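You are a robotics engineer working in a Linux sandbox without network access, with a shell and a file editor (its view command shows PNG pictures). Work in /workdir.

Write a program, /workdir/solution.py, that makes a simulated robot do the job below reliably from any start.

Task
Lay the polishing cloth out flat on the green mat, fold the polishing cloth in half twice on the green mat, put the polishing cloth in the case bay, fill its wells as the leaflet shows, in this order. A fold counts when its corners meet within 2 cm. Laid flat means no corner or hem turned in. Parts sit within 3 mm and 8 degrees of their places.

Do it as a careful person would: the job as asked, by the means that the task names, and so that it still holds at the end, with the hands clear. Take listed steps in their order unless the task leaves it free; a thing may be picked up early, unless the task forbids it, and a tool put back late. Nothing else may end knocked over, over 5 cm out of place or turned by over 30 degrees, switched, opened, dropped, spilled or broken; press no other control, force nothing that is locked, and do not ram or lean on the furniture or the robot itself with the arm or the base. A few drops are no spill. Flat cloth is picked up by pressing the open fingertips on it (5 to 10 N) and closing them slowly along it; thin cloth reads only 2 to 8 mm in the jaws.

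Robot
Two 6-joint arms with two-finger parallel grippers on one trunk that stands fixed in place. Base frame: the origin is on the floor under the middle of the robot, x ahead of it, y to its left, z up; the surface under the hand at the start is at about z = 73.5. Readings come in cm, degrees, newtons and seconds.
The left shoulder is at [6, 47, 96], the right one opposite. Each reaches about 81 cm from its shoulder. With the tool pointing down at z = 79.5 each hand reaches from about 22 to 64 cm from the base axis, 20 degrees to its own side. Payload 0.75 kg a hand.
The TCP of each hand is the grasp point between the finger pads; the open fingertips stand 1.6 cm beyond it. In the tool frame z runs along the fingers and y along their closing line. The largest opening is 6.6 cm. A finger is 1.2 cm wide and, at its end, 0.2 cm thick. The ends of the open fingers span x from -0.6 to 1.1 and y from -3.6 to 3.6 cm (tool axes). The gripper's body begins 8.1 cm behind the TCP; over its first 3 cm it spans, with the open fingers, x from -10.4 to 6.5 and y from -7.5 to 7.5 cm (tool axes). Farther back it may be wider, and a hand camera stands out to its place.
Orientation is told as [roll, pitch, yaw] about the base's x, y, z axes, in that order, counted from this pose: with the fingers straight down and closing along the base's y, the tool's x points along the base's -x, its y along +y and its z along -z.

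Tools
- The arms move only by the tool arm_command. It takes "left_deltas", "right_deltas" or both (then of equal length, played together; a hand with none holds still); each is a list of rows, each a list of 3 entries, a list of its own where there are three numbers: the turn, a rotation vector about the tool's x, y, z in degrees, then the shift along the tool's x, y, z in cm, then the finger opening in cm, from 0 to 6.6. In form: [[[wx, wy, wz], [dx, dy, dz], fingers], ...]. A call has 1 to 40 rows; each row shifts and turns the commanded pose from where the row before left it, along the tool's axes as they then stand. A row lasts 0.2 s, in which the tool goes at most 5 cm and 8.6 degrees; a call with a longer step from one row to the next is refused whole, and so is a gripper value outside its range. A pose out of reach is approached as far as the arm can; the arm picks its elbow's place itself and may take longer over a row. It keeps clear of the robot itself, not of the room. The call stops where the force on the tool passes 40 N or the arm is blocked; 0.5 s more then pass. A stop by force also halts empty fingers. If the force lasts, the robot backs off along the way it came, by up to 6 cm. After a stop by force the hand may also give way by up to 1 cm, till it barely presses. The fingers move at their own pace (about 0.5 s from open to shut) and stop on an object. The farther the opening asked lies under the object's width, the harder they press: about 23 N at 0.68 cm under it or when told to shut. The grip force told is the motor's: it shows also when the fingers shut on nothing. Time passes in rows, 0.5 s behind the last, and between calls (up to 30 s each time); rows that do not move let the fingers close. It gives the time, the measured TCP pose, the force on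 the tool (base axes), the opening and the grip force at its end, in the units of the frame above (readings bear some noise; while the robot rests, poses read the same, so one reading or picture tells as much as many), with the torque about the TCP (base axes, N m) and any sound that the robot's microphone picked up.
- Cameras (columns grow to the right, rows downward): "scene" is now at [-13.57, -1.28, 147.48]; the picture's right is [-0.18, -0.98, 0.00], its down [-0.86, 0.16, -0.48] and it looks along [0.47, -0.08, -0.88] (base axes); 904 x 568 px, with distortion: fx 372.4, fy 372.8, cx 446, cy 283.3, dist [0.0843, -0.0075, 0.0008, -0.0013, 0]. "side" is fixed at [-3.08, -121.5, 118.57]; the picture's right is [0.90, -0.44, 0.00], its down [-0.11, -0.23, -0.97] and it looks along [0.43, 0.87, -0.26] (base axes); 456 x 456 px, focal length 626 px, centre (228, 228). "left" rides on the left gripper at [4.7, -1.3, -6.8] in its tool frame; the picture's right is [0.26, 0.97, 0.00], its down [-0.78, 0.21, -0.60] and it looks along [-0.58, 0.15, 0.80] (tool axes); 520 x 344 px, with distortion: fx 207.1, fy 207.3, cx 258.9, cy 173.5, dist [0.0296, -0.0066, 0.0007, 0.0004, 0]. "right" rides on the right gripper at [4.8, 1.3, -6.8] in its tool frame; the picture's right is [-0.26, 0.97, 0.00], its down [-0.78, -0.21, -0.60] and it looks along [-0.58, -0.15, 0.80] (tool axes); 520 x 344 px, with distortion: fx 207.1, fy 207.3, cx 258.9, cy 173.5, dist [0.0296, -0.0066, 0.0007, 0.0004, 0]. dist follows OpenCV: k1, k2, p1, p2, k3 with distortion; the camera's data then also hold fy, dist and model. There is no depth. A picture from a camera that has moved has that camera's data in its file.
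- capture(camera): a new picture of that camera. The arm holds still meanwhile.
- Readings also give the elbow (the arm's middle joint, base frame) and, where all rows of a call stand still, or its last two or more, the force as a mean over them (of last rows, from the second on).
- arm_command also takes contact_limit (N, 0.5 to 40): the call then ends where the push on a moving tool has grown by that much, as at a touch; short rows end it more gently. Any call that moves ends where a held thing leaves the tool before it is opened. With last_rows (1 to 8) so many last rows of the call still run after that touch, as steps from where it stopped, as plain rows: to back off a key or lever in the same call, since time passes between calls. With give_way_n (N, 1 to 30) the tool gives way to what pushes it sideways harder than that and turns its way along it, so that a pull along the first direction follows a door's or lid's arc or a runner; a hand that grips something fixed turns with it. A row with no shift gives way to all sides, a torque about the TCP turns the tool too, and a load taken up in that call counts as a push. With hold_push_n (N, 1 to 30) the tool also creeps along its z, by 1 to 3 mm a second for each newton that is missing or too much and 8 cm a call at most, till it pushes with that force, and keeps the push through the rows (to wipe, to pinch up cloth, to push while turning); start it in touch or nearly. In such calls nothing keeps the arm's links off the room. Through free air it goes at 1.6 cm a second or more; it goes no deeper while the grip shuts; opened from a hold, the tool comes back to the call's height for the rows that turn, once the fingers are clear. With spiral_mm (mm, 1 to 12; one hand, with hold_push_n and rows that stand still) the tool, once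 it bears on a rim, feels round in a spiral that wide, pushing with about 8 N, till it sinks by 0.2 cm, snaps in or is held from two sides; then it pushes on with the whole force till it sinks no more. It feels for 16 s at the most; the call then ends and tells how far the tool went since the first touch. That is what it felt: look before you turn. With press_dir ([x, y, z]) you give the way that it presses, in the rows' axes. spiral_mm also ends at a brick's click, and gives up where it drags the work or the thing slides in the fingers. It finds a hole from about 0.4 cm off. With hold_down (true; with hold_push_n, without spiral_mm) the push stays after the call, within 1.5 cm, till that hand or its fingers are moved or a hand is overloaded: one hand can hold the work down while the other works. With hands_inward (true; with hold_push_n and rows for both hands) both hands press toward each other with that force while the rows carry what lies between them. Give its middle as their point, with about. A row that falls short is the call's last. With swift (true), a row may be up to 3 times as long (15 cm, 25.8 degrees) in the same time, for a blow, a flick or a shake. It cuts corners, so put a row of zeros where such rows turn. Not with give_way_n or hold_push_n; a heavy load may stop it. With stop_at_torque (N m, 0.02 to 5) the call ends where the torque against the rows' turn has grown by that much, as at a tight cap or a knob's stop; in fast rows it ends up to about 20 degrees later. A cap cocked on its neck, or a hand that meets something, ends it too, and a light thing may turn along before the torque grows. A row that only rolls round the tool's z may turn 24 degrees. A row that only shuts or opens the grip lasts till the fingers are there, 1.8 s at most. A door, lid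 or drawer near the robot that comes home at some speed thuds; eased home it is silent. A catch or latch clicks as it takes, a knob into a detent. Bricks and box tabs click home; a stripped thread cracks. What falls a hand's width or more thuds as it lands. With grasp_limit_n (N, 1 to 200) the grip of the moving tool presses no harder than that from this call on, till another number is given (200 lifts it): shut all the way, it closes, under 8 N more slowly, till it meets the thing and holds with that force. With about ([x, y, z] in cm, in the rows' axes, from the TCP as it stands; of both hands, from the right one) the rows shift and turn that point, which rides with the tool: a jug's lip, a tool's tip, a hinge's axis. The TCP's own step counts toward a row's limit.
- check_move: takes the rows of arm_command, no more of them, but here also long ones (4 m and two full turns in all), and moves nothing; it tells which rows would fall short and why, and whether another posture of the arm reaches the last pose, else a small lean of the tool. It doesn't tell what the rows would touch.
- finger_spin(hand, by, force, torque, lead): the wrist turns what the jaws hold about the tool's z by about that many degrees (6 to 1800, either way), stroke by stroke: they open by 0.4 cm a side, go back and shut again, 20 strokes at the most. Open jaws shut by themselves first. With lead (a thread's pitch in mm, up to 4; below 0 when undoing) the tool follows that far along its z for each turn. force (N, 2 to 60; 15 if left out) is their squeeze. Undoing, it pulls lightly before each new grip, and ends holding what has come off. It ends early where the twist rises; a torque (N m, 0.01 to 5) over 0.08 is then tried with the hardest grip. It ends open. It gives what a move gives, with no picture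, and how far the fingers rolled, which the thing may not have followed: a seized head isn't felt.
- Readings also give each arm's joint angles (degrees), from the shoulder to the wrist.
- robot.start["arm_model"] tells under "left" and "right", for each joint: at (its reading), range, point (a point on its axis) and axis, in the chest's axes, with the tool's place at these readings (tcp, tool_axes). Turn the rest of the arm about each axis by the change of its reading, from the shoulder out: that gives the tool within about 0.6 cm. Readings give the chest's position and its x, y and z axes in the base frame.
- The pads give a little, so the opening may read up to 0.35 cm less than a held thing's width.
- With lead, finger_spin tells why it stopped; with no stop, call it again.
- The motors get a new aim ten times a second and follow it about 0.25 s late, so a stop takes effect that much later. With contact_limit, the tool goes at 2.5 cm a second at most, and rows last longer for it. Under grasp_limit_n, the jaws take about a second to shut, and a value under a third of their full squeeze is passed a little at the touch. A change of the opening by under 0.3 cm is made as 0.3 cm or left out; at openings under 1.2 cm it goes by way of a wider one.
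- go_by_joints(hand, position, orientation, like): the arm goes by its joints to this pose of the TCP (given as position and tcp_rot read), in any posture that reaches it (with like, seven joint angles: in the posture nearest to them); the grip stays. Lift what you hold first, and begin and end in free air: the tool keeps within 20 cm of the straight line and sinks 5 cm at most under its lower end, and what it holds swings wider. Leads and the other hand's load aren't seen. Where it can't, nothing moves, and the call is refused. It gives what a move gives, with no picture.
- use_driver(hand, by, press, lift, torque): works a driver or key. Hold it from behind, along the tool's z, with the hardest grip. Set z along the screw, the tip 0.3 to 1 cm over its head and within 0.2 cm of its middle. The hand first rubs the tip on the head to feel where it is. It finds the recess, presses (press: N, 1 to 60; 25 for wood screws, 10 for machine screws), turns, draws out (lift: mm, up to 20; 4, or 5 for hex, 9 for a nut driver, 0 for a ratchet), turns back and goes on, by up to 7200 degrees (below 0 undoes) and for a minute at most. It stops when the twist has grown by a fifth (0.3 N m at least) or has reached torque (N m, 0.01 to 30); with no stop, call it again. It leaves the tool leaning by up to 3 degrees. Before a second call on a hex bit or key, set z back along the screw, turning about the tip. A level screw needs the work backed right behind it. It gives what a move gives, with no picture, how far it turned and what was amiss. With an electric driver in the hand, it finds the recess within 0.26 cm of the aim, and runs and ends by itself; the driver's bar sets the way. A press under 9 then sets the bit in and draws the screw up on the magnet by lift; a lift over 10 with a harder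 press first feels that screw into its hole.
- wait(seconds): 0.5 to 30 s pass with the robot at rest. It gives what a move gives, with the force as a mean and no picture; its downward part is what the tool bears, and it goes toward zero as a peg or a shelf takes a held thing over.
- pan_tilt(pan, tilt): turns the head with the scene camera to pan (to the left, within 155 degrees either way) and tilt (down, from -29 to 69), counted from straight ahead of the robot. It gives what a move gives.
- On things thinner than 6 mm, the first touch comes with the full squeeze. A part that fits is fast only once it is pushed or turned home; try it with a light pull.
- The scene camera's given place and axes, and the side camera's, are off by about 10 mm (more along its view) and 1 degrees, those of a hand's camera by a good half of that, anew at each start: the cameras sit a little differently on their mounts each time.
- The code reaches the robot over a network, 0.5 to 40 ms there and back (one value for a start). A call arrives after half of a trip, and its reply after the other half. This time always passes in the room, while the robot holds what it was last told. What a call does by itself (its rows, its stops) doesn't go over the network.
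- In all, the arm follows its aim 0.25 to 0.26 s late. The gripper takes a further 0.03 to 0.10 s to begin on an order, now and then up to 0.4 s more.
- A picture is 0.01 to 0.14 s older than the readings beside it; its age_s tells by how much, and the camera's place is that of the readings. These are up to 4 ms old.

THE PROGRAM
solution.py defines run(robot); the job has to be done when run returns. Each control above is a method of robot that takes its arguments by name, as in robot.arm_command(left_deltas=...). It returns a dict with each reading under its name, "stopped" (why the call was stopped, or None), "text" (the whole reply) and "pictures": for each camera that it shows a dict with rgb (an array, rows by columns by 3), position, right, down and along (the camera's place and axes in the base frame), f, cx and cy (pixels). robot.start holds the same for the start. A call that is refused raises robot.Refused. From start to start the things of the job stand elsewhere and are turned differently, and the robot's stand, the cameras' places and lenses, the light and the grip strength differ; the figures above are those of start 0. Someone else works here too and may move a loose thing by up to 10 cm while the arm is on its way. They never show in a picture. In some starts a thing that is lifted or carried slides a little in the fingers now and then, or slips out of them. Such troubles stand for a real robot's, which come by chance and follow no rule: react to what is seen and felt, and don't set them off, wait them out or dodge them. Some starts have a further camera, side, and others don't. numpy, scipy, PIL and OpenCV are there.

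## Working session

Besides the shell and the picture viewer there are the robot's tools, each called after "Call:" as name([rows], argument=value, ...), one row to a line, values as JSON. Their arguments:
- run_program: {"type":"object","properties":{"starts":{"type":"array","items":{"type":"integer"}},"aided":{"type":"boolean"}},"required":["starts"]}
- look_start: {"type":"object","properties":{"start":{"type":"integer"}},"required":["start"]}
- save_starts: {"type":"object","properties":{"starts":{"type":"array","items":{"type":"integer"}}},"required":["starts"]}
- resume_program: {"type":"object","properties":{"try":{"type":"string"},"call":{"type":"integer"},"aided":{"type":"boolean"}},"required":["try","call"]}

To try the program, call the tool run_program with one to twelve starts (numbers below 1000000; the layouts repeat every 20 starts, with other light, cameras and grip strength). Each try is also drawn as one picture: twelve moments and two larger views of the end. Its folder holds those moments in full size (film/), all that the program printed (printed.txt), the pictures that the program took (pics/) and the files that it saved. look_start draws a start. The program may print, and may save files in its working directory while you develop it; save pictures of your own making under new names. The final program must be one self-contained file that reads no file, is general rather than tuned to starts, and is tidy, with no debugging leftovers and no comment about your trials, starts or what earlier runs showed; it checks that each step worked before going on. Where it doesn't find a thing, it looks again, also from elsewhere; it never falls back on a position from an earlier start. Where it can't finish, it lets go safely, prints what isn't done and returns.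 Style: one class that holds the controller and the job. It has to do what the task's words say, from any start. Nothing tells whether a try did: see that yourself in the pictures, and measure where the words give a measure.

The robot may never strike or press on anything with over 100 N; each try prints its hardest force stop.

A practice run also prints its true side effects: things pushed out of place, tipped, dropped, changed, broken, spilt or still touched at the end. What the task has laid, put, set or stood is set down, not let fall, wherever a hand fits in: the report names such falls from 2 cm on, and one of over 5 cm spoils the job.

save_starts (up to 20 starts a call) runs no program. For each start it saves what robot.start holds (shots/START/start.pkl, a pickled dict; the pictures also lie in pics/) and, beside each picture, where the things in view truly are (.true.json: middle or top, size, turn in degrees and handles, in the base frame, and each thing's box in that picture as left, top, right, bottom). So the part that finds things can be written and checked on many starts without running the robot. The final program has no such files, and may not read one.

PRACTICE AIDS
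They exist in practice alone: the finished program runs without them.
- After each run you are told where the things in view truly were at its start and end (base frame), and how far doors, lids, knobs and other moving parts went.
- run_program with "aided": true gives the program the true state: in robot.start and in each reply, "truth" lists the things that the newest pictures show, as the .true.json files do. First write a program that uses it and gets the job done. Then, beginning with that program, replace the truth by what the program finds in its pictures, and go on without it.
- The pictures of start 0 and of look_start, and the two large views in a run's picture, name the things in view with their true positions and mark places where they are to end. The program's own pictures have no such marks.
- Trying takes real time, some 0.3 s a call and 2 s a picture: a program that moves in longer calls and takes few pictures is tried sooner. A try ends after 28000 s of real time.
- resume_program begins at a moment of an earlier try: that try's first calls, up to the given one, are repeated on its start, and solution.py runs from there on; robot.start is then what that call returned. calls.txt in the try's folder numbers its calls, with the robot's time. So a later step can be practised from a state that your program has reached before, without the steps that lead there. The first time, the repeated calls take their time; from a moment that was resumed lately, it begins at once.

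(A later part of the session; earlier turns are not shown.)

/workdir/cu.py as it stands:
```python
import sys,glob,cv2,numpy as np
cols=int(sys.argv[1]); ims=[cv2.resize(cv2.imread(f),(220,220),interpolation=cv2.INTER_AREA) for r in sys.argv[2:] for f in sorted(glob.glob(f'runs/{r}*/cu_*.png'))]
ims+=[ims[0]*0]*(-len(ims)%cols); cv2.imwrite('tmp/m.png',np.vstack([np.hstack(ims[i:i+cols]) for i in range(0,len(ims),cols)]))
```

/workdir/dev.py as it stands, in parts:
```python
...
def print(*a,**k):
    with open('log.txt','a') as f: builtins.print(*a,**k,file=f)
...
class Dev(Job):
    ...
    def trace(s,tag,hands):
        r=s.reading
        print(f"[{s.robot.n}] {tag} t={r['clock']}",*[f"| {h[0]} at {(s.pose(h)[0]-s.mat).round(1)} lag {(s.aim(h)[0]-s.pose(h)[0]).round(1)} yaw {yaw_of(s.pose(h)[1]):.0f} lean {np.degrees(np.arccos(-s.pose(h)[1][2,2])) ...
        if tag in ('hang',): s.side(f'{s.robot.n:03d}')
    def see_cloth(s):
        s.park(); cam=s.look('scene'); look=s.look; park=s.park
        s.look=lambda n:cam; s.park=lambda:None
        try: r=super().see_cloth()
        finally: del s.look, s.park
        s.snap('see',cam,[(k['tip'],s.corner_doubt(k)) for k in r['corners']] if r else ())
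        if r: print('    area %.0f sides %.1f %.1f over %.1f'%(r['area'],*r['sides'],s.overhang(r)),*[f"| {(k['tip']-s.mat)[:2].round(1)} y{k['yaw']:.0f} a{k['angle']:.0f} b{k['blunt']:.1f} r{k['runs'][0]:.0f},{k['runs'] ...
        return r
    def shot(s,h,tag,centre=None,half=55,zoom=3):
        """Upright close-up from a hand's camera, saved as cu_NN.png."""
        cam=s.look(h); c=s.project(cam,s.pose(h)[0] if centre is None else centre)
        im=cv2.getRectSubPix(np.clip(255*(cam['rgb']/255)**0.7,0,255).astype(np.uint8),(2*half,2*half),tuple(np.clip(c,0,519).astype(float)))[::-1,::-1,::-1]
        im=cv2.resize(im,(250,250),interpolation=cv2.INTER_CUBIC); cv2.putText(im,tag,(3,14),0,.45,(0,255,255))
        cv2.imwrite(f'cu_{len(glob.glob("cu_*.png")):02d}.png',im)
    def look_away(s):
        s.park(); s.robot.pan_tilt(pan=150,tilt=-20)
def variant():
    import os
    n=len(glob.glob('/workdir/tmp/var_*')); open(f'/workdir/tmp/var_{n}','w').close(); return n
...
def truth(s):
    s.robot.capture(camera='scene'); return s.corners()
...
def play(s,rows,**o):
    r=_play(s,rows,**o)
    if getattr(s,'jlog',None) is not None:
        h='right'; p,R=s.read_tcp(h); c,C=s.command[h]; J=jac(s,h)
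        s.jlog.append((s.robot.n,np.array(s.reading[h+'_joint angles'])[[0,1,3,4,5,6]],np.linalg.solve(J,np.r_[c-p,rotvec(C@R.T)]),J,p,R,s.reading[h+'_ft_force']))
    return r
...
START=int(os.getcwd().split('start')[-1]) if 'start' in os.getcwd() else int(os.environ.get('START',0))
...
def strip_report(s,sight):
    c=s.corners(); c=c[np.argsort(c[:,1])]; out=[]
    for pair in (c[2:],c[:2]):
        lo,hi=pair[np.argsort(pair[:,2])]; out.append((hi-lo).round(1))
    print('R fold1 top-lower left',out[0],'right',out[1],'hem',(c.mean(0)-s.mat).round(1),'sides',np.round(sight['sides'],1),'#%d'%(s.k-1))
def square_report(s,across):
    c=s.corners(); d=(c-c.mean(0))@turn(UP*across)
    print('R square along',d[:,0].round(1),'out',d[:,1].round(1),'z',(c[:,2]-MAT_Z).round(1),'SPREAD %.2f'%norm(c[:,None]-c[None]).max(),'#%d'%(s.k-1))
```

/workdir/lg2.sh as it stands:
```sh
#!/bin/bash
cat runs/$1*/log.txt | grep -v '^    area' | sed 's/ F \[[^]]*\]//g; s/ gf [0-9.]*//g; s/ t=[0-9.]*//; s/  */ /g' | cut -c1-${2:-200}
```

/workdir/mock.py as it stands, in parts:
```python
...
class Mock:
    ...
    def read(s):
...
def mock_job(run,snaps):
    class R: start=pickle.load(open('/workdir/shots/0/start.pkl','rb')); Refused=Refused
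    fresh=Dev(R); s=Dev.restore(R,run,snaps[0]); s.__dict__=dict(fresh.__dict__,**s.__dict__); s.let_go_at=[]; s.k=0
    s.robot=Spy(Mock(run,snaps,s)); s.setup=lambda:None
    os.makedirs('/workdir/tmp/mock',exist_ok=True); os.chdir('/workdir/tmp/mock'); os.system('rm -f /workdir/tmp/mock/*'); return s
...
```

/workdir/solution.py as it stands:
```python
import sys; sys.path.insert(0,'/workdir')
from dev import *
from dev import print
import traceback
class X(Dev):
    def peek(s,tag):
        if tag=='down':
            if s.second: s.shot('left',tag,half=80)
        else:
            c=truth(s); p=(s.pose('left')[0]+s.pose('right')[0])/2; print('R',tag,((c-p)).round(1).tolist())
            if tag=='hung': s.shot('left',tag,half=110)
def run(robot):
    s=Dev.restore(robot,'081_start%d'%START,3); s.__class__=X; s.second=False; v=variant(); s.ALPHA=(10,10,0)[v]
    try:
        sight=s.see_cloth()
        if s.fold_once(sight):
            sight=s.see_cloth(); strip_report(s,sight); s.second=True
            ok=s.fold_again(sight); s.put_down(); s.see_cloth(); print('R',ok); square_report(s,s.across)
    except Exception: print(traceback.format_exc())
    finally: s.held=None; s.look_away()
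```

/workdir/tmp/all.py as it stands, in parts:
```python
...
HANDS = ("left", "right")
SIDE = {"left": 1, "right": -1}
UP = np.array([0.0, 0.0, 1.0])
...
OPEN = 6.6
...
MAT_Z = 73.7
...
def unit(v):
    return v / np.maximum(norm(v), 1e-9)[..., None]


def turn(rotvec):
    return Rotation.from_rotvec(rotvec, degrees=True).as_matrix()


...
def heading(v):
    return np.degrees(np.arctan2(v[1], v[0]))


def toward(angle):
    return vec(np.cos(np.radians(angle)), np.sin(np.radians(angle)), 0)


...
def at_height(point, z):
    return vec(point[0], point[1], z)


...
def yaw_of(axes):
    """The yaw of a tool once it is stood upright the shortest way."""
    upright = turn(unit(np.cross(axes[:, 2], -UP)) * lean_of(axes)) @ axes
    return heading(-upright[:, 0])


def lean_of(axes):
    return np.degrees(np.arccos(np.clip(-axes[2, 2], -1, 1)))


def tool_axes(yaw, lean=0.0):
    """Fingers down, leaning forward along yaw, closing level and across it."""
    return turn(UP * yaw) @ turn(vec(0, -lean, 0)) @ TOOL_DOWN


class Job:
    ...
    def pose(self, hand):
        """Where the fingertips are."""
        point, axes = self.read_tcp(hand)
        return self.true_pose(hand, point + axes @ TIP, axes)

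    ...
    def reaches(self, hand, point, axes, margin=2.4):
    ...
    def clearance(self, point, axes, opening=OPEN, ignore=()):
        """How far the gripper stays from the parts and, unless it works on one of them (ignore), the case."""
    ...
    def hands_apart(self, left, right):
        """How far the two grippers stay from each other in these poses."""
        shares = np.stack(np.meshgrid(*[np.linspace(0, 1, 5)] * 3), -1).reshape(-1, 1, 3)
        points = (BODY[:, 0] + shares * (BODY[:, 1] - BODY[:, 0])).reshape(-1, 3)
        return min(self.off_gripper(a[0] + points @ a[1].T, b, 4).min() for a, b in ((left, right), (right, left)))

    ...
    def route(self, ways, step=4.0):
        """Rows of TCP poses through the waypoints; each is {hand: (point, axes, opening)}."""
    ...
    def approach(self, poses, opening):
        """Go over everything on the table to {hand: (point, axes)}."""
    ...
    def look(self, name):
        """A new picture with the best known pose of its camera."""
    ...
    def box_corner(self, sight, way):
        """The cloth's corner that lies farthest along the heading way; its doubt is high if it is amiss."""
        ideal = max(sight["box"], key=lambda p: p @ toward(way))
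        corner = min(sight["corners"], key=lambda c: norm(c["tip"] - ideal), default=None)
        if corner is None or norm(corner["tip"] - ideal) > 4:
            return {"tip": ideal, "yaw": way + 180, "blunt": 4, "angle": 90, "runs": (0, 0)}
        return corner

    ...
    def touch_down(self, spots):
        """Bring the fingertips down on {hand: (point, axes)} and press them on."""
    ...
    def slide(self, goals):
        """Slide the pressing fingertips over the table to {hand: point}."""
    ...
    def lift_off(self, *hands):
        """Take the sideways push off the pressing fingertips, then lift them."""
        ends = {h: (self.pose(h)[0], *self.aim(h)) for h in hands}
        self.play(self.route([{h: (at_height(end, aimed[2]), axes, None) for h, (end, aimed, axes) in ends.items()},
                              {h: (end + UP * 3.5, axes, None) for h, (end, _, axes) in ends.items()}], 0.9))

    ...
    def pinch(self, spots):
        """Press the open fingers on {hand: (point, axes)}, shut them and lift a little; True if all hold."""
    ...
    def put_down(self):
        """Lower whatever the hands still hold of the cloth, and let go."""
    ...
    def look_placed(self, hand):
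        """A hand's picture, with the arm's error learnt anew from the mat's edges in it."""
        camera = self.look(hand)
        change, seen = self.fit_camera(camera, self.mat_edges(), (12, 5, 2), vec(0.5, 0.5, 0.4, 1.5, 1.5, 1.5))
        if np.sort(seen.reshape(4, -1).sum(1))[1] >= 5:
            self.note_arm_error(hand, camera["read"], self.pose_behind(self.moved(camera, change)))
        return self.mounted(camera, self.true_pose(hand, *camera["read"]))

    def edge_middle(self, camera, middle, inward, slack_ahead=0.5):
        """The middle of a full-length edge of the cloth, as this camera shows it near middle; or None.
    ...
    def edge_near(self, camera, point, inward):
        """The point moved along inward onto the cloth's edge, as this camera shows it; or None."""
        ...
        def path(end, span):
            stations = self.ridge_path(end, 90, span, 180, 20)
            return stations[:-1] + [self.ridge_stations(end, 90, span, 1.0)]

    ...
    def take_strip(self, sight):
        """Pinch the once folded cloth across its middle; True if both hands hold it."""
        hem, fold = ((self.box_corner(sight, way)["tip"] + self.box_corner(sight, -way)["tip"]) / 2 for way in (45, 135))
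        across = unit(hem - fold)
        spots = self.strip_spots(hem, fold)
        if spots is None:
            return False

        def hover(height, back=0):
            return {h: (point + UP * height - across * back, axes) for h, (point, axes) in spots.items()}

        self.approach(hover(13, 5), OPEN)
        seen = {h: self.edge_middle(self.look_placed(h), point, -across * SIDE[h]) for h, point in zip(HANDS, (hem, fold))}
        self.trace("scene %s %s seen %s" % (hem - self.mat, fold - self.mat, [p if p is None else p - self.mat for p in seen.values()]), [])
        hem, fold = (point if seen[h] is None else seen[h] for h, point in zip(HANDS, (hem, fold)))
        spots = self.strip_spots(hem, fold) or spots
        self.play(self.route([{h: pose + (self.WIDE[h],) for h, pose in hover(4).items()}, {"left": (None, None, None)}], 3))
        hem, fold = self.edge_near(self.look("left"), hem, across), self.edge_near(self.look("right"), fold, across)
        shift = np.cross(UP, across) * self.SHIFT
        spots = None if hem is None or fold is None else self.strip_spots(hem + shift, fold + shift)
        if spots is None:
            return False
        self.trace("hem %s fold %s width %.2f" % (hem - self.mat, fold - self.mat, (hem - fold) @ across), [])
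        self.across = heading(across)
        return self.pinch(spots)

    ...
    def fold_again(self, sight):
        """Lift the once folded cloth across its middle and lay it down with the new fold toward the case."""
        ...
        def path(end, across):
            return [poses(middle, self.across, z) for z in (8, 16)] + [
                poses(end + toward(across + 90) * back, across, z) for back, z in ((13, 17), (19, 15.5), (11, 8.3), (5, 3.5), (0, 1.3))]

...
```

```bash
cd /workdir; ./lg2.sh 081_start370 240 | tail -22;  ./lg2.sh 081_start391 240 | tail -16; grep -n "def take_strip" -A75 src_079/50_fold.py | head -120
```

```text
[117] SNAP 4 see [[-14.7, 18.9, 0.1], [-15.5, -10.1, 0.3], [13.3, -11.7, 0.7], [14.1, 16.1, 0.1]] top 75.3 open 0.98
R pull a854 lnrf [28.9 29. 28.8 27.8] diag [39.5 41.5] z [0.1 0.1 0.3 0.7] top 1.6 over 0.3 #4
[119] edge 29.65
[119] middle [-0.08 17.77 0.1 ] [ 0.09 17.91 0.1 ]
[120] edge 28.63
[120] middle [ -0.39 -11.04 0.1 ] [ -0.84 -11.36 0.1 ]
[132] pinch | l at [-0.1 16.8 1.9] lag [ 0.1 -0. 0.8] yaw -91 lean 1 op 0.29 | r at [ -0.9 -10.7 1.3] lag [0. 0.4 1.5] yaw 89 lean 13 op 0.25
[132] strip at [-13.85 -1. 0. ] cost 38
[139] laid | l at [-13.6 12.7 1.3] lag [-0.3 0.1 -0.3] yaw -90 lean 1 op 0.27 | r at [-13.6 -14.8 1.2] lag [-0.3 -0. -0.2] yaw 90 lean 1 op 0.25
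[143] SNAP 5 see [[-0.6, 14.1, 0.1], [-0.8, -15.0, 0.1], [-0.8, -15.9, 0.4], [-0.9, 13.0, 0.3]] top 74.6 open 0.51
R fold1 [1.16 0.95 0.95 1.16] x [-0.6 -0.8 -0.8 -0.9] w 15.3 #5
apart (np.float64(3.8), {'left': (0, 0), 'right': (15, 30)})
hem [-0.3 -1.1 0.1] fold [-15. -1. 0.1] true [[-0.6, 14.1, 0.1], [-0.8, -15.0, 0.1], [-0.8, -15.9, 0.4], [-0.9, 13.0, 0.3]]
[159] slid 2.0,9 1.8,4 0.9,5 0.5,6 0.4,6 | l at [-3.9 -1. 0.3] lag [-2.1 -0.8 -0.7] yaw 1 lean 1 op 4.6
retreat 0.1 (np.float64(3.5), {'left': (0, 0), 'right': (15, 30)})
[174] pinch | l at [-0.9 -0.9 1.6] lag [ 0.2 -0.1 1.1] yaw -0 lean 1 op 0.23 | r at [-13.6 -1.5 1.2] lag [-0. 0.4 1.7] yaw 15 lean 30 op 0.23
[174] square at [ 0.51 -3. 0. ] 45 cost 5
R hung z [1. 1.2 1. 3.2] x [7.8 6.5 4.7 6.2] [0.23, 0.23]
[179] laid | l at [5.2 1.7 1.4] lag [-0.1 -0.1 -0.1] yaw 45 lean 0 op 0.23 | r at [-4.6 -7.1 1.2] lag [ 0.5 -0.5 0.1] yaw 60 lean 30 op 0.36
[183] SNAP 6 see [[-3.4, 11.9, 0.2], [-3.5, 10.9, 0.2], [-5.3, 9.6, 0.8], [-2.9, 10.1, 0.5]] top 76.0 open 0.26
R True
SPREAD 3d 3.04 2d 2.98
[115] pinch | l at [-3.7 13.3 1.7] lag [0.6 0.1 1. ] yaw -87 lean 2 op 0.23 | r at [ -2.5 -14. 1. ] lag [0.8 0.1 1.8] yaw 93 lean 15 op 0.27
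[115] strip at [-17.8 -2. 0. ] cost 22
[122] laid | l at [-17.6 11.6 1.4] lag [-0.2 0.1 -0.4] yaw -90 lean 1 op 0.23 | r at [-17.7 -15.8 1.3] lag [-0.1 0.1 -0.3] yaw 90 lean 0 op 0.27
[126] SNAP 4 see [[-4.5, 13.0, 0.1], [-4.7, -16.3, 0.1], [-4.9, -16.9, 0.2], [-4.4, 12.5, 0.8]] top 74.5 open 0.5
R fold1 [0.87 0.64 0.64 0.87] x [-4.5 -4.7 -4.9 -4.4] w 15.2 #4
apart (np.float64(4.2), {'left': (2, 0), 'right': (2, 30)})
hem [-4.2 -1.9 0.1] fold [-18.9 -2.3 0.1] true [[-4.5, 13.0, 0.1], [-4.7, -16.3, 0.1], [-4.9, -16.9, 0.2], [-4.4, 12.5, 0.8]]
[141] slid 2.0,10 1.8,4 0.9,4 0.4,4 | l at [-7.7 -2. 0.3] lag [-2. -0.5 -1. ] yaw 3 lean 1 op 4.6
retreat 0.1 (np.float64(3.7), {'left': (2, 0), 'right': (2, 30)})
[156] pinch | l at [-4.8 -1.4 1.4] lag [ 0.3 -0.5 1.3] yaw 2 lean 2 op 0.27 | r at [-17.3 -2.4 1.6] lag [-0.1 0.2 1.3] yaw 1 lean 30 op 0.17
[156] square at [ -9.88 -15.08 0. ] 0 cost inf
R hung z [1.3 1.4 1.9 2.5] x [7.9 6.4 6.2 7. ] [0.27, 0.17]
 [161] TEXT right hand out of reach, approached as far as the arm can: row 1 (row 1: the arm is stretched; short by 2.0 cm and 0.0 degrees)
[166] SNAP 5 see [[-2.6, 0.4, 0.2], [-3.1, -0.6, 0.2], [-3.3, -1.9, 0.1], [-4.8, 1.6, 0.1]] top 77.3 open 0.2
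R False
SPREAD 3d 3.81 2d 3.81
142:    def take_strip(self, sight):
143-        """Pinch the once folded cloth across its middle; True if both hands hold it."""
144-        hem, fold = ((self.box_corner(sight, way)["tip"] + self.box_corner(sight, -way)["tip"]) / 2 for way in (45, 135))
145-        across = unit(hem - fold)
146-        spots = self.strip_spots(hem, fold)
147-        if spots is None:
148-            return False
149-
150-        def hover(left, right):
151-            return {h: (place, spots[h][1], 4.6) for h, place in (("left", left), ("right", right))}
152-
153-        self.approach({h: place[:2] for h, place in hover(hem + UP * 12 - across * 3, fold + UP * 12 - across * 7).items()}, OPEN)
154-        hem = self.edge_near(self.look_placed("left"), hem, across)
155-        fold = self.edge_near(self.look_placed("right"), fold, across)
156-        if hem is None or fold is None:
157-            return False
158-        self.play(self.route([hover(hem + UP * 4.5 - across * 1.6, fold + UP * 10 - across * 7)], 3))
159-        self.slide_back("left", (spots["left"][0] + across * ((hem - spots["left"][0]) @ across - 1.6), spots["left"][1]),
160-                        -across * self.SLIDE)
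161-        self.play(self.route([hover(hem + UP * 4, fold + UP * 4), {"left": (None, None, None)}], 3))
162-        hem, fold = self.edge_near(self.look("left"), hem, across), self.edge_near(self.look("right"), fold, across)
163-        spots = None if hem is None or fold is None else self.strip_spots(hem - across * self.INSET, fold)
164-        if spots is None:
165-            return False
166-        self.grip_turn = {"left": 180, "right": 0}
167-        return self.pinch(spots)
168-
169-    SLIDE, INSET = 1.4, 0.0
170-
171-    def fold_again(self, sight):
172-        """Lift the once folded cloth across its middle and lay it down with the new fold toward the case."""
173-        if not self.take_strip(sight):
174-            return False
175-        span = self.hand_gap() - 0.2
176-
177-        def path(end, across):
178-            return [dict(station, left=station["left"][:2] + (0,))
179-                    for station in self.ridge_path(end, across, span, across - 90, 25)]
180-
181-        def cost(place):
182-            end, across = place
183-            square = np.array([end + toward(across) * side + toward(across + 90) * back
184-                               for side in (-8.7, 6.7) for back in (-0.5, 15.2)])
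185-            if np.abs((square - self.mat) @ self.mat_axes)[:, :2].max() > MAT / 2 - 0.2:
186-                return np.inf
187-            spot = self.level_spot("right", end - toward(across), across, 0, 10)
188-            room = -99 if spot is None else self.room_along(path(end, across))
189-            lean = 50 if room < -9 else lean_of(self.leaning("left", *path(end, across)[-1]["left"]))
190-            return (lean + (lean_of(spot[1]) if spot else 0) / 2) / 3 + across / 10 - (end - self.mat) @ vec(0.6, 0.2, 0) + 40 * max(0, 1 - room)
191-
192-        places = [(self.on_mat(x, y), across) for x in (-3.5, -2, -0.5) for y in range(-13, 3) for across in (30, 45)
193-                  if abs(self.mat[1] + y - 3) < 6]
194-        end, across = min(places, key=cost)
195-        self.trace("square at %s %d cost %.0f" % (end - self.mat, across, cost((end, across))), [])
196-        lifted = self.play(self.route([{h: (self.aim(h)[0] + UP * 14, self.aim(h)[1], None) for h in HANDS}], 1.5))
197-        if not (lifted and self.carry(path(end, across)[:1], 1.5) and self.carry(path(end, across)[1:], 3)):
198-            return False
199-        self.trace("laid", HANDS)
200-        self.let_go(*HANDS, opening=2)
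201-        self.fold_heading = across - 90
202-        return True
203-
204-    def stow_cloth(self, sight):
205-        """Pinch the folded cloth's last fold and draw it over the case's rim into the bay."""
206-        if not (self.survey() and self.place_by_case()):
207-            return False
208-        hand, bay = "right", self.in_case(*BAY[:2])
209-        case_error = self.arm_errors[hand][-1]
210-        ends = [self.box_corner(sight, self.fold_heading + way)["tip"] for way in (45, -45)]
211-        middle, yaw = (ends[0] + ends[1]) / 2, heading(ends[0] - ends[1])
212-        inward = toward(yaw + 90)
213-        spot = self.level_spot(hand, middle + inward * 0.7, yaw, 0, 10)
214-        if spot is None:
215-            return False
216-        self.approach({hand: (middle + UP * 7, spot[1])}, OPEN)
217-        for bite in (2.0, 2.4, 2.8):
```

```bash
cd /workdir; ./lg2.sh 081_start240 240 | tail -14; cat mock.py | head -80; tail -5 runs/087_start391/calls.txt; sed -n '127,131p' runs/087_start391/calls.txt | cut -c1-150;  sed -n '115,119p' runs/088_start240/calls.txt | cut -c1-150
```

```text
[103] strip at [-15.8 0. 0. ] cost 105
[110] laid | l at [-15.7 14. 1.3] lag [-0.1 -0. -0.3] yaw -90 lean 1 op 0.24 | r at [-15.6 -14.3 1.2] lag [-0.2 0.3 -0.2] yaw 91 lean 0 op 0.24
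[114] SNAP 4 see [[-2.8, 15.2, 0.1], [-2.6, -13.8, 0.1], [-2.4, -15.0, 0.6], [-2.7, 14.7, 0.7]] top 74.4 open 0.52
R fold1 [0.79 1.32 1.32 0.79] x [-2.8 -2.6 -2.4 -2.7] w 15.2 #4
apart (np.float64(3.3), {'left': (-89, 30), 'right': (61, 30)})
hem [-2.4 0. 0.1] fold [-17.1 -0.1 0.1] true [[-2.8, 15.2, 0.1], [-2.6, -13.8, 0.1], [-2.4, -15.0, 0.6], [-2.7, 14.7, 0.7]]
retreat -0.1 (np.float64(3.2), {'left': (-89, 30), 'right': (61, 30)})
[132] pinch | l at [-3.9 -0.1 1.5] lag [0.7 0.1 1.4] yaw -90 lean 30 op 0.24 | r at [-15.8 -0.7 1.5] lag [-0.5 0.7 1.4] yaw 60 lean 29 op 0.18
[132] square at [ 0.51 -6. 0. ] 30 cost 4
R hung z [0.1 0.1 2.6 2.5] x [3.6 0.4 8.1 7. ] [0.24, 0.18]
[137] laid | l at [ 5.7 -3.2 1. ] lag [0.5 0.4 0.3] yaw -60 lean 30 op 0.21 | r at [-4.8 -9.3 1.2] lag [-0.3 0. 0.1] yaw 90 lean 30 op 0.18
[141] SNAP 5 see [[-6.0, 6.3, 1.0], [-13.8, -2.3, 0.1], [2.9, 6.3, 0.1], [-2.1, 7.9, 0.5]] top 77.4 open 0.35
R True
SPREAD 3d 18.78 2d 18.78
"""Smoke-test robot: ideal arms, pictures made from saved scene snapshots. usage: Mock(run, state, [snap indices]); job = mock_job(...)"""
import pickle,os,numpy as np,cv2
import dev
from dev import *
from builtins import print
class Refused(Exception): pass
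class Mock:
    Refused=Refused
    def __init__(s,run,snaps,job):
        s.snaps=[pickle.load(open(f'/workdir/runs/{run}/snap_{k:02d}.pkl','rb')) for k in snaps]; s.i=0; s.job=job
        s.start=pickle.load(open('/workdir/shots/0/start.pkl','rb')); s.cmd={h:job.read_tcp(h) for h in HANDS}; s.op={h:OPEN for h in HANDS}; s.t=0; s.n=0
        s.hand={h:job.camera_of(s.start['pictures'][h]) for h in HANDS}; s.held={h:0.2 for h in HANDS}
    def read(s):
        s.n+=1; r={'clock':round(s.t,1),'stopped':None,'text':'','pictures':{}}
        if s.n>4000: raise RuntimeError('endless')
        for h in HANDS:
            p,R=s.cmd[h]; tip=s.job.true_pose(h,p+R@TIP,R)[0]; d=max(0,MAT_Z+0.1-tip[2]); p=p+UP*d
            o=HANDS[h=='left']; gap=s.cmd[h][0]-s.cmd[o][0]
            if s.op[h]==0==s.op[o] and norm(gap)>28: p=p-unit(gap)*(norm(gap)-28)/2
            r[h+'_position']=p.tolist(); r[h+'_tcp_rot']=rpy(R).tolist(); r[h+'_ft_force']=[0,0,round(12*d,1)]; r[h+'_opening']=max(s.op[h],s.held[h]); r[h+'_grip_force']=0; r[h+'_joint angles']=[0]*7
        return r
    def arm_command(s,**k):
        for h in HANDS:
            rows=k.get(h+'_deltas',[]); assert len(rows)<=40
            for w,d,o in rows:
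                assert norm(np.array(d))<=5.001 and norm(np.array(w))<=8.6 and 0<=o<=6.6,(w,d,o)
                p,R=s.cmd[h]; s.cmd[h]=(p+R@d,R@turn(w))
                if s.op[h]==0 and o>0 and (h=='right' or s.op['right']>0): s.i=min(s.i+1,len(s.snaps)-1)
                s.op[h]=o
        s.t+=1; return s.read()
    def check_move(s,**k): return dict(s.read(),text='all rows reach')
    def pan_tilt(s,**k): return s.read()
    def wait(s,**k): return s.read()
    def capture(s,camera):
        tag,cam,mat,_,c,t=s.snaps[s.i]; J=s.job
        if camera=='scene': k=dict(cam); k=dict(k,at=k['at']-J.head_error[:3],axes=turn(-J.head_error[3:])@k['axes']); rgb=cam['rgb']
        elif camera=='side': raise Refused()
        else:
            r=s.read(); p=np.array(r[camera+'_position']); R=s.cmd[camera][1]; tip=p+R@TIP; k=dict(s.hand[camera],name=camera)
            true=J.mounted(k,J.true_pose(camera,tip,R)); y,x=np.mgrid[:344,:520]
            P=J.on_plane(true,np.c_[x.ravel(),y.ravel()],73.8); rgb=J.sample(cam['rgb'].astype(np.float32),J.project(cam,P).reshape(344,520,2))
            o,A=J.told_mount[camera]; k=dict(k,at=tip+R@o,axes=R@A)
        L=k['lens']; r=s.read(); r['truth']=[t,{'name':'green mat','top':J.mat.tolist()}] if t else []
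        if t and c is not None: r['truth'][0]=dict(t,own_corners=c.tolist())
        r['pictures']={camera:dict(rgb=rgb/J.gains[camera],position=k['at'],right=k['axes'][:,0],down=k['axes'][:,1],along=k['axes'][:,2],f=L[0,0],fy=L[1,1],cx=L[0,2],cy=L[1,2],dist=k['dist'])}
        return r
def mock_job(run,snaps):
    class R: start=pickle.load(open('/workdir/shots/0/start.pkl','rb')); Refused=Refused
    fresh=Dev(R); s=Dev.restore(R,run,snaps[0]); s.__dict__=dict(fresh.__dict__,**s.__dict__); s.let_go_at=[]; s.k=0
    s.robot=Spy(Mock(run,snaps,s)); s.setup=lambda:None
    os.makedirs('/workdir/tmp/mock',exist_ok=True); os.chdir('/workdir/tmp/mock'); os.system('rm -f /workdir/tmp/mock/*'); return s
if __name__=='__main__':
    import sys
    run,snaps=sys.argv[1],[int(k) for k in sys.argv[2].split(',')]
    s=mock_job(run,snaps); ns={}; exec(open('/workdir/solution.py').read(),ns); ns['Dev']=lambda robot:s; ns['run'](None)
    log=open('log.txt').read(); print(s.robot.n,'calls;',len(log.splitlines()),'lines'); print(log[log.index('Traceback'):][-900:] if 'Traceback' in log else 'no traceback')
156 204.1 s arm_command
157 208.0 s arm_command
158 208.1 s capture
159 209.2 s arm_command
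160 211.9 s pan_tilt
127 165.6 s arm_command
128 168.9 s arm_command
129 169.0 s capture
130 173.5 s arm_command
131 173.5 s capture
115 154.7 s arm_command
116 158.5 s arm_command
117 158.5 s capture
118 163.6 s arm_command
119 163.6 s capture
```

```bash
cd /workdir; rm -f tmp/var_*; cat > solution.py <<'E'
import sys; sys.path.insert(0,'/workdir')
from dev import *
from dev import print
import traceback
class X(Dev):
    def peek(s,tag):
        if tag=='down': s.shot('left',tag,half=90)
        else:
            c=truth(s); p=s.pose('left')[0]; print('R',tag,((c-p)@turn(UP*s.across)).round(1).tolist())
            if tag=='hung': s.shot('left',tag,half=110)
    def strip_spots(self, hem, fold):
        across = heading(hem - fold); options=[]
        def poses(hand, point, yaws, leans):
            for yaw, penalty in yaws:
                for lean in leans:
                    spot = at_height(point, MAT_Z + 0.1 + 0.49 * np.sin(np.radians(lean))), tool_axes(yaw, lean)
                    if self.reaches(hand, spot[0] - UP * 1.2, spot[1], 1.7) and self.clearance(*spot, 4.8) > 0.6:
                        yield penalty + lean / 4, spot
        lefts = poses("left", hem - toward(across) * (self.OUT + self.W / 2), [(across - 90, 0)], range(0, 41, 6))
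        rights = list(poses("right", fold + toward(across) * 1.3, [(across + k, k / 6) for k in (0, 15, 30, 45)], (18, 24, 30, 36, 42)))
        for a, left in lefts:
            for b, right in rights:
                apart = self.hands_apart(left, right)
                options.append((a + b + 12 * max(0, 3 - apart), apart, {"left": left, "right": right}))
        best = min(options, key=lambda o: o[0], default=None)
        if best: self.last_apart = (round(best[1], 1), {h: (round(yaw_of(p[1])), round(lean_of(p[1]))) for h, p in best[2].items()})
        return best and best[2]
    def take_strip(self, sight):
        hem, fold = ((self.box_corner(sight, way)["tip"] + self.box_corner(sight, -way)["tip"]) / 2 for way in (45, 135))
        across = unit(hem - fold)
        spots = self.strip_spots(hem, fold)
        if spots is None: return False
        def hover(height, back=0):
            return {h: (point + UP * height - across * back * (h == 'right'), axes) for h, (point, axes) in spots.items()}
        self.approach(hover(13, 6), OPEN)
        seen = {h: self.edge_middle(self.look_placed(h), point, -across * SIDE[h]) for h, point in zip(HANDS, (hem, fold))}
        self.trace("scene %s %s seen %s" % (hem - self.mat, fold - self.mat, [p if p is None else p - self.mat for p in seen.values()]), [])
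        if seen['right'] is not None: hem, fold = hem + np.cross(UP, across) * ((seen['right'] - fold) @ np.cross(UP, across)), seen['right']
        hem = self.edge_near(self.look('left'), hem, across)
        spots = self.strip_spots(hem, fold); print('apart', self.last_apart)
        self.play(self.route([{h: pose + ((self.W, 3.8)[h == 'right'],) for h, pose in hover(4, 3).items()}, {"left": (None, None, None)}], 3))
        hem = self.edge_near(self.look('left'), hem, across)
        spots = self.strip_spots(hem, fold)
        self.across = heading(across)
        self.touch_down({'left': spots['left']}); start = self.pose('left')[0]
        self.slide({'left': start - across * self.SLIDE}); print('R slid', (self.pose('left')[0] - start).round(2), 'from', (start - spots['left'][0]).round(2))
        self.lift_off('left')
        self.play(self.route([{h: pose + (None,) for h, pose in hover(4).items()}, {"left": (None, None, None)}], 3))
        self.shot('left', 'slid', half=110); self.peek('slid')
        was = hem
        hem, fold = self.edge_near(self.look("left"), hem, across), self.edge_near(self.look("right"), fold, across)
        print('retreat %.2f' % ((was - hem) @ across))
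        spots = self.strip_spots(hem, fold)
        ok = self.pinch(spots); self.shot('left', 'up', half=90)
        return ok
def run(robot):
    s=Dev.restore(robot,{391:'087_start391',240:'088_start240'}[START],5); s.__class__=X; v=variant()
    s.SLIDE,s.W,s.OUT=((2.3,3.2,0.7),(3.0,3.8,0.7))[v]
    try:
        sight=s.see_cloth(); strip_report(s,sight)
        ok=s.fold_again(sight); s.put_down(); s.see_cloth(); print('R',ok); square_report(s,s.across)
    except Exception: print(traceback.format_exc())
    finally: s.held=None; s.look_away()
E
cat > tmp/mk2.py <<'E'
import sys; sys.path.insert(0,'/workdir')
import os; os.environ['START']=sys.argv[1]
from mock import *
import dev
s=mock_job(sys.argv[2],[int(k) for k in sys.argv[3].split(',')]); ns={}; exec(open('/workdir/solution.py').read(),ns)
class D:
    restore=staticmethod(lambda *a: s)
ns['Dev']=D; ns['variant']=lambda:int(sys.argv[4]) if len(sys.argv)>4 else 0; ns['run'](None)
print(open('log.txt').read()[-1500:])
E
python3 tmp/mk2.py 391 087_start391 5,5
```

```text
89 lean 0 F [0, 0, np.float64(8.9)] op 3.2 gf 0
R slid [-2.39 -0.06  0.  ] from [-0.03 -0.05  0.  ]
R slid [[2.7, 15.4, -4.0], [1.8, -13.8, -4.0], [1.7, -14.2, -3.9], [2.7, 15.3, -3.3]]
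retreat 0.01
[34] down off [array([-0.03, -0.05,  0.  ]), array([-0.04,  0.04, -0.28])] t=25
[38] pinch t=28 | l at [-5.6 -3.7  2.7] lag [ 0.8  0.8 -0. ] yaw -89 lean 1 F [0, 0, 0] op 0.2 gf 0 | r at [-17.1  -2.3   3.3] lag [ 0.7 -0.9 -0.3] yaw 1 lean 35 F [0, 0, 0] op 0.2 gf 0
[39] apart 3.9 t=28 | l at [-5.6 -3.7  2.7] lag [ 0.8  0.8 -0. ] yaw -89 lean 1 F [0, 0, 0] op 0.2 gf 0 | r at [-17.1  -2.3   3.3] lag [ 0.7 -0.9 -0.3] yaw 1 lean 35 F [0, 0, 0] op 0.2 gf 0
[39] square at [-1.5  -0.01  0.  ] 45 cost 5 t=28
R hung [[12.3, 9.2, -15.9], [-8.5, -11.3, -15.9], [-8.9, -11.5, -15.8], [12.2, 9.1, -15.2]]
[44] laid t=31 | l at [1.8 3.2 1.1] lag [0.8 0.9 0.2] yaw -45 lean 1 F [0, 0, 0] op 0.2 gf 0 | r at [-6.3 -3.1  1.4] lag [ 0.7 -1.  -0.1] yaw 45 lean 36 F [0, 0, 0] op 0.2 gf 0
R laid [[2.4, 9.6, -1.0], [-18.4, -10.9, -1.0], [-18.7, -11.1, -0.9], [2.4, 9.6, -0.3]]
[49] SNAP 1 see t=34 [[-3.3, 11.7, 0.1], [-3.5, -17.5, 0.1], [-3.6, -17.9, 0.2], [-3.3, 11.6, 0.8]] top 74.5 open 0.51
    area 445 sides 15.3 30.0 over -0.4 | [-17.7 -18.2] y45 a90 b0.2 r16,32 d0.1 | [-18.   11.5] y-43 a92 b0.3 r32,16 d0.2 | [-2.6 11.9] y-135 a82 b0.3 r17,32 d0.3 | [ -2.5 -17.9] y139 a84 b0.6 r10,17 d0.8
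R True
R square along [ 10.5 -10.3 -10.6  10.4] out [ 10.3 -10.2 -10.4  10.3] z [0.1 0.1 0.2 0.8] SPREAD 29.60 #1
```

Call:
resume_program(try="087_start391", call=129, aided=true)

```text
start 391: the program ran to its end; ended at 226 s after 52 calls; force stops 0; side effects: none; picture: runs/089_start391/film.png
truly, at the start (base frame, cm): polishing cloth middle [51.0, 36.2, 75.2], its own corners [[56.3, 41.8, 74.3], [47.6, 38.7, 73.6], [40.8, 27.7, 73.9], [62.0, 33.2, 73.6]], 28% lying open; green mat top [51.0, 11.0, 73.7], turned -90.0 degrees; case bay top [56.5, -20.0, 73.9], turned -90.0 degrees; lens spray middle [39.1, -21.0, 77.9], turned -94.0 degrees; dust blower middle [41.4, -31.5, 77.9], turned 17.0 degrees; swab tube middle [43.1, -42.2, 77.3], turned -54.0 degrees; dusting brush middle [41.6, -13.8, 77.1], turned -69.0 degrees; grease pot middle [49.8, -44.0, 75.3], turned 5.0 degrees; colour filter middle [32.0, -37.3, 75.1], turned -30.0 degrees; colour filter middle [35.0, -28.5, 75.1], turned -117.0 degrees
truly, at the end (base frame, cm): polishing cloth middle [42.5, 14.4, 75.3], its own corners [[39.0, 17.5, 73.8], [39.2, 11.8, 73.8], [47.3, 19.7, 73.8], [47.1, 23.8, 74.2]], 27% lying open; green mat top [51.0, 11.0, 73.7], turned -90.0 degrees; case bay top [56.5, -20.0, 73.9], turned -90.0 degrees; lens spray middle [39.1, -21.0, 77.9], turned -94.0 degrees; dust blower middle [41.4, -31.5, 77.9], turned 17.0 degrees; swab tube middle [43.1, -42.2, 77.3], turned -54.0 degrees; dusting brush middle [41.6, -13.8, 77.1], turned -69.0 degrees; grease pot middle [49.8, -44.0, 75.3], turned 5.0 degrees; colour filter middle [32.0, -37.3, 75.1], turned -30.0 degrees; colour filter middle [35.0, -28.5, 75.1], turned -117.0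 degrees; narrow copper plate middle [37.0, -44.5, 74.9], turned -90.0 degrees; wide copper plate middle [37.0, -49.5, 74.9], turned -90.0 degrees; wide copper plate middle [37.0, -56.3, 74.9], turned -90.0 degrees; plate rest middle [37.0, -53.5, 74.1], turned 0.0 degrees; narrow copper plate middle [37.0, -61.7, 74.9], turned -90.0 degrees; lower cell frame middle [47.0, -55.0, 74.1], turned -90.0 degrees
```

Call:
resume_program(try="088_start240", call=117, aided=true)

```text
start 240: the program ran to its end; ended at 223 s after 54 calls; force stops 0; side effects: none; picture: runs/090_start240/film.png
truly, at the start (base frame, cm): polishing cloth middle [51.6, 38.3, 74.9], its own corners [[55.9, 45.3, 72.0], [48.5, 39.7, 73.6], [42.5, 30.1, 73.6], [62.6, 35.6, 73.6]], 27% lying open; green mat top [51.0, 6.0, 73.7], turned -90.0 degrees; case bay top [56.5, -25.0, 73.9], turned -90.0 degrees; lens spray middle [32.7, -27.9, 77.9], turned 76.0 degrees; dust blower middle [41.3, -27.2, 77.9], turned -83.0 degrees; swab tube middle [33.1, -17.2, 77.3], turned -169.0 degrees; dusting brush middle [42.0, -33.4, 77.1], turned -109.0 degrees; grease pot middle [41.3, -20.6, 75.3], turned 159.0 degrees; colour filter middle [36.6, -38.0, 75.1], turned -121.0 degrees; colour filter middle [49.2, -49.6, 75.1], turned 172.0 degrees; optics care case middle [56.5, -30.0, 74.7], turned -90.0 degrees; narrow copper plate middle [37.0, -49.5, 74.9], turned -90.0 degrees; wide copper plate middle [37.0, -54.5, 74.9], turned -90.0 degrees; lower cell frame middle [47.0, -60.0, 74.1], turned -90.0 degrees; plate rest middle [37.0, -58.5, 74.1], turned 0.0 degrees; wide copper plate middle [37.0, -61.3, 74.9], turned -90.0 degrees
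truly, at the end (base frame, cm): polishing cloth middle [48.1, 14.3, 75.0], its own corners [[48.0, 22.1, 73.8], [52.7, 2.2, 73.8], [53.4, 19.4, 75.3], [46.9, 17.2, 76.3]], 26% lying open; green mat top [51.0, 6.0, 73.7], turned -90.0 degrees; case bay top [56.5, -25.0, 73.9], turned -90.0 degrees; lens spray middle [32.7, -27.9, 77.9], turned 76.0 degrees; dust blower middle [41.3, -27.2, 77.9], turned -83.0 degrees; swab tube middle [33.1, -17.2, 77.3], turned -169.0 degrees; dusting brush middle [42.0, -33.4, 77.1], turned -109.0 degrees; grease pot middle [41.3, -20.6, 75.3], turned 159.0 degrees; colour filter middle [36.6, -38.0, 75.1], turned -121.0 degrees; colour filter middle [49.2, -49.6, 75.1], turned 172.0 degrees; narrow copper plate middle [37.0, -49.5, 74.9], turned -90.0 degrees; wide copper plate middle [37.0, -54.5, 74.9], turned -90.0 degrees; plate rest middle [37.0, -58.5, 74.1], turned 0.0 degrees; wide copper plate middle [37.0, -61.3, 74.9], turned -90.0 degrees; narrow copper plate middle [37.0, -66.7, 74.9], turned -90.0 degrees; lower cell frame middle [47.0, -60.0, 74.1], turned -90.0 degrees
```

```bash
cd /workdir; ./lg2.sh 089 260;  ./lg2.sh 090 260; python3 cu.py 4 089_start391 090_start240
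```

```text
[131] SNAP 6 see [[-3.3, 11.7, 0.1], [-3.5, -17.5, 0.1], [-3.6, -17.9, 0.2], [-3.3, 11.6, 0.8]] top 74.5 open 0.51
R fold1 top-lower left [ 0. -0.1 0.7] right [-0.1 -0.4 0.1] hem [-3.4 -3. 0.3] sides [15.4 30. ] #6
[134] edge 29.74
[134] scene [-2.54 -2.98 0.1 ] [-17.85 -3.33 0.1 ] seen [None, array([-17.59, -3.31, 0.1 ])]
apart (np.float64(3.5), {'left': (-89, 0), 'right': (1, 36)})
 [149] TEXT left hand out of reach, approached as far as the arm can: row 1 (row 1: the arm would meet the other arm; short by 0.3 cm and 0.0 degrees)
[149] slid 2.3,15 2.3,10 1.1,9 | l at [-6.6 -2.9 0.3] lag [-2.3 -0.1 -1.8] yaw -87 lean 2 op 3.14
R slid [-1.4 0.27 0.03] from [ 0.06 -0.17 0.17]
R slid [[2.5, 15.5, -4.1], [1.7, -13.7, -4.1], [1.6, -13.7, -3.9], [2.4, 14.9, -3.4]]
retreat -0.02
[164] down off [array([0.14, 0. , 0.14]), array([0.15, 0.25, 0.17])]
[168] pinch | l at [-5.5 -3.5 2.8] lag [ 0.2 0.5 -0.1] yaw -90 lean 3 op 0.21 | r at [-16.5 -3.3 1.7] lag [ 0.1 -0. 1.3] yaw 1 lean 36 op 0.36
[169] apart 3.6 | l at [-5.5 -3.5 2.8] lag [ 0.2 0.5 -0.1] yaw -90 lean 3 op 0.21 | r at [-16.5 -3.3 1.7] lag [ 0.1 -0. 1.3] yaw 1 lean 36 op 0.36
[169] square at [-1.5 -0.01 0. ] 45 cost 5
R hung [[3.4, 8.9, -14.2], [-7.8, -1.8, -14.2], [-4.0, -7.1, -9.9], [4.1, -3.4, -7.0]]
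[174] laid | l at [2.2 3.4 1.1] lag [0.2 0.5 0.2] yaw -47 lean 3 op 0.21 | r at [-5.8 -3.3 1.1] lag [ 0.3 -0.7 0.2] yaw 45 lean 36 op 0.38
R laid [[-7.8, 12.2, -1.0], [-11.7, 8.0, -1.0], [-0.6, 8.0, -1.0], [2.4, 10.9, -0.7]]
[179] SNAP 7 see [[-12.0, 6.5, 0.1], [-11.8, 0.8, 0.1], [-3.7, 8.7, 0.1], [-3.9, 12.8, 0.5]] top 78.2 open 0.27
R True
R square along [-3.4 -7.3 4. 6.8] out [ 2.4 -1.7 -1.9 1.2] z [0.1 0.1 0.1 0.5] SPREAD 14.37 #7
[119] SNAP 6 see [[-2.9, 16.0, 0.1], [-2.5, -12.9, 0.1], [-2.5, -13.6, 0.7], [-2.7, 15.9, 0.7]] top 74.5 open 0.52
R fold1 top-lower left [ 0.2 -0.1 0.6] right [ 0. -0.7 0.6] hem [-2.6 1.3 0.4] sides [15.2 30.2] #6
[122] edge 30.51
[122] scene [-2.12 1.25 0.1 ] [-17.04 0.95 0.1 ] seen [None, array([-17. , 1.04, 0.1 ])]
apart (np.float64(3.2), {'left': (-89, 0), 'right': (1, 36)})
 [139] TEXT left hand out of reach, approached as far as the arm can: row 1 (row 1: the arm would meet the other arm; short by 0.3 cm and 0.0 degrees)
[139] slid 3.0,14 2.6,8 1.4,9 1.0,9 0.3,11 0.3,10 | l at [-7.5 1.2 0.3] lag [-2.9 -0.9 -1.4] yaw -87 lean 2 op 3.69
R slid [-2.74 -0.05 0.06] from [0.11 0. 0.15]
R slid [[2.1, 15.0, -3.8], [1.9, -13.9, -3.9], [2.1, -13.5, -3.6], [1.1, 14.1, -3.3]]
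retreat 0.21
[154] down off [array([ 0.05, -0.09, 0.17]), array([0.19, 0.2 , 0.29])]
[158] pinch | l at [-5.1 0.8 2.5] lag [-0. 0.5 0.2] yaw -91 lean 3 op 0.24 | r at [-15.8 0.5 1.3] lag [0. 0.5 1.7] yaw 2 lean 36 op 0.09
[159] apart 3.2 | l at [-5.1 0.8 2.5] lag [-0. 0.5 0.2] yaw -91 lean 3 op 0.24 | r at [-15.8 0.5 1.3] lag [0. 0.5 1.7] yaw 2 lean 36 op 0.09
[159] square at [-6. -0.01 0. ] 15 cost 5
R hung [[5.6, 14.5, -15.7], [-1.7, -13.5, -15.8], [5.3, -5.6, -11.5], [-0.8, -1.3, -10.7]]
[164] laid | l at [-0.2 1.3 0.9] lag [-0.6 0. 0.4] yaw -77 lean 2 op 0.24 | r at [-11.8 -1. 0.5] lag [ 0.7 -0.4 0.8] yaw 17 lean 36 op 0.0
R laid [[1.1, 15.0, -0.8], [0.5, -5.5, -0.8], [5.6, 10.8, 0.8], [-1.0, 10.0, 2.3]]
[169] SNAP 7 see [[-3.0, 16.1, 0.1], [1.7, -3.8, 0.1], [2.4, 13.4, 1.6], [-4.1, 11.2, 2.6]] top 78.6 open 0.26
R True
R square along [-0.4 -1. 4.1 -2.7] out [ 7.2 -13.2 3.2 2.8] z [0.1 0.1 1.6 2.6] SPREAD 20.45 #7
```

View /workdir/tmp/m.png

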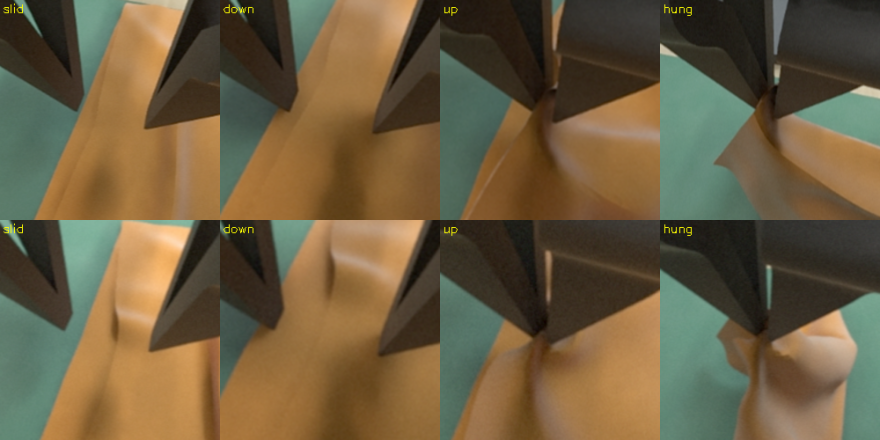

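```bash
cd /workdir; ./lg2.sh 067 240 | grep -a -E "SNAP|pinch|laid|slid|SPREAD" | tail -9; ./lg2.sh 054 240 | tail -9; ./lg2.sh 066 240 | head -14; cat runs/066_start0/solution.py | head -60
```

```text
[61] SNAP 2 see [[-17.2, 18.3, 0.1], [-16.4, -11.0, 0.2], [11.0, -11.2, 1.6], [10.5, 14.9, 0.1]] top 76.7 open 0.88
[75] pinch | l at [-17.2 17.1 2.1] lag [ 0.2 -0. 0.5] yaw -52 lean 1 op 0.12 | r at [-15.7 -10.4 1.9] lag [-0. 0.4 0.7] yaw 48 lean 1 op 0.1
[88] laid | l at [-15. 16.1 1. ] lag [-0.5 0.5 -0.7] yaw -45 lean 1 op 0.12 | r at [-14.8 -11.7 0.8] lag [-0.7 -0. -0.5] yaw 45 lean 1 op 0.1
[92] SNAP 3 see [[-15.1, 16.6, 0.7], [-15.2, -12.1, 0.2], [14.3, -13.1, 0.3], [14.1, 16.8, 0.9]] top 74.9 open 0.98
[107] pinch | l at [-0.6 15.3 1.6] lag [0.2 0.2 1.1] yaw -91 lean 1 op 0.28 | r at [ -1. -11.8 1.3] lag [0.4 0.3 1.4] yaw 89 lean 2 op 0.28
[114] laid | l at [-16.8 16.3 1.4] lag [-0. 0.4 -0.4] yaw -90 lean 1 op 0.28 | r at [-16.7 -10.9 1.2] lag [-0.1 0.1 -0.2] yaw 90 lean 1 op 0.28
[118] SNAP 4 see [[-3.6, 17.9, 0.4], [-3.3, -11.7, 0.2], [-3.3, -12.0, 0.7], [-3.5, 17.6, 1.1]] top 74.8 open 0.53
[134] slid [-1.36 0.08 -0.02]
[148] pinch | l at [-3.4 2.9 1.6] lag [-0.3 0.1 0.1] yaw -0 lean 27 op 0.17 | r at [-16.8 2.3 1.2] lag [-0.5 -0.1 -0.2] yaw 1 lean 40 op 0.0
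[184] lifted | l at [-4.1 -2.7 16.4] lag [ 0.3 -0.1 0.7] yaw 1 lean 10 op 0.29 | r at [-17.5 -3.5 15.5] lag [-0.3 0.4 1.8] yaw 1 lean 24 op 0.22
True
gap 13.14142434432162 span 13.701675888617421
[190] SNAP 11 hung [[-3.5, -0.7, 2.4], [-2.3, -0.3, 3.2], [-1.7, -0.3, 3.2], [-3.9, -1.7, 2.7]] top 91.2 open 0.09
True
[192] laid | l at [-14.7 0.3 1.2] lag [-0.3 -0. 0.1] yaw 89 lean 21 op 0.27 | r at [-14.3 -13. 1.8] lag [-0.7 -0.3 -0.5] yaw 91 lean 22 op 0.22
[194] SNAP 12 laid [[-2.0, 0.6, 0.3], [-2.5, 1.1, 0.3], [-2.1, 1.2, 0.8], [-2.2, -0.1, 0.1]] top 76.9 open 0.24
[198] SNAP 13 see [[-2.0, 0.7, 0.4], [-2.6, 1.0, 0.3], [-2.3, 1.2, 0.7], [-2.2, -0.1, 0.1]] top 75.9 open 0.26
SPREAD 3d 1.44 2d 1.30
[149] SNAP 9 see [[-3.9, 12.1, 0.2], [-3.8, -17.4, 0.1], [-3.7, -17.8, 0.9], [-4.1, 11.7, 1.0]] top 74.7 open 0.52
true hem [-3.87 -2.85 0.55] head [-3.16 -2.8 0.1 ] [-18.51 -3.07 0.1 ]
edge -0.38 30
edge 0.16 30
hand [-3.54 -2.81 0.1 ] [-18.35 -3.07 0.1 ]
[163] slide0 | l at [-5. -3. 0.3] lag [-0.1 0.2 -1.3] yaw 1 lean 10 op 4.56
[169] slide1 | l at [-6.5 -3. 0.4] lag [-2.4 -1. -1.3] yaw 2 lean 12 op 4.61
[170] slide2 | l at [-6.9 -2.7 2.3] lag [ 0.4 -0.3 1.6] yaw 1 lean 9 op 4.58
edge -0.32 30
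edge -0.31 30
[182] pressed | l at [-3.7 -3.1 0.3] lag [ 0.1 0.6 -1.2] yaw 1 lean 11 op 4.61 | r at [-16.6 -3. 0.6] lag [-0.6 -0.2 -0.9] yaw 1 lean 24 op 4.5
[186] up | l at [-4.1 -2.2 1.6] lag [ 0.2 -0.7 1.6] yaw 1 lean 9 op 0.26 | r at [-16.6 -3.4 1.8] lag [0.1 0.4 1.5] yaw 1 lean 24 op 0.19
[189] SNAP 10 both [[-3.7, 10.7, 0.5], [-3.3, -15.2, 0.1], [-3.5, -15.6, 0.7], [-4.4, 10.0, 1.1]] top 77.3 open 0.44
[190] lifted | l at [-3.8 -2.5 16.5] lag [-0.1 -0.3 0.6] yaw 1 lean 10 op 0.26 | r at [-16.5 -3.5 15.5] lag [0. 0.4 1.8] yaw 1 lean 24 op 0.19
import sys; sys.path.insert(0,'/workdir')
from dev import *
from dev import print
def run(robot):
    s=Dev.restore(robot,'050_start0',8); v=variant()
    o,cs,A=s.see_cloth()
    fold2_pinch(s,cs,1.4,0.05,(1.3,1.7,2.1)[v])
    fold2_lay2(s)
```

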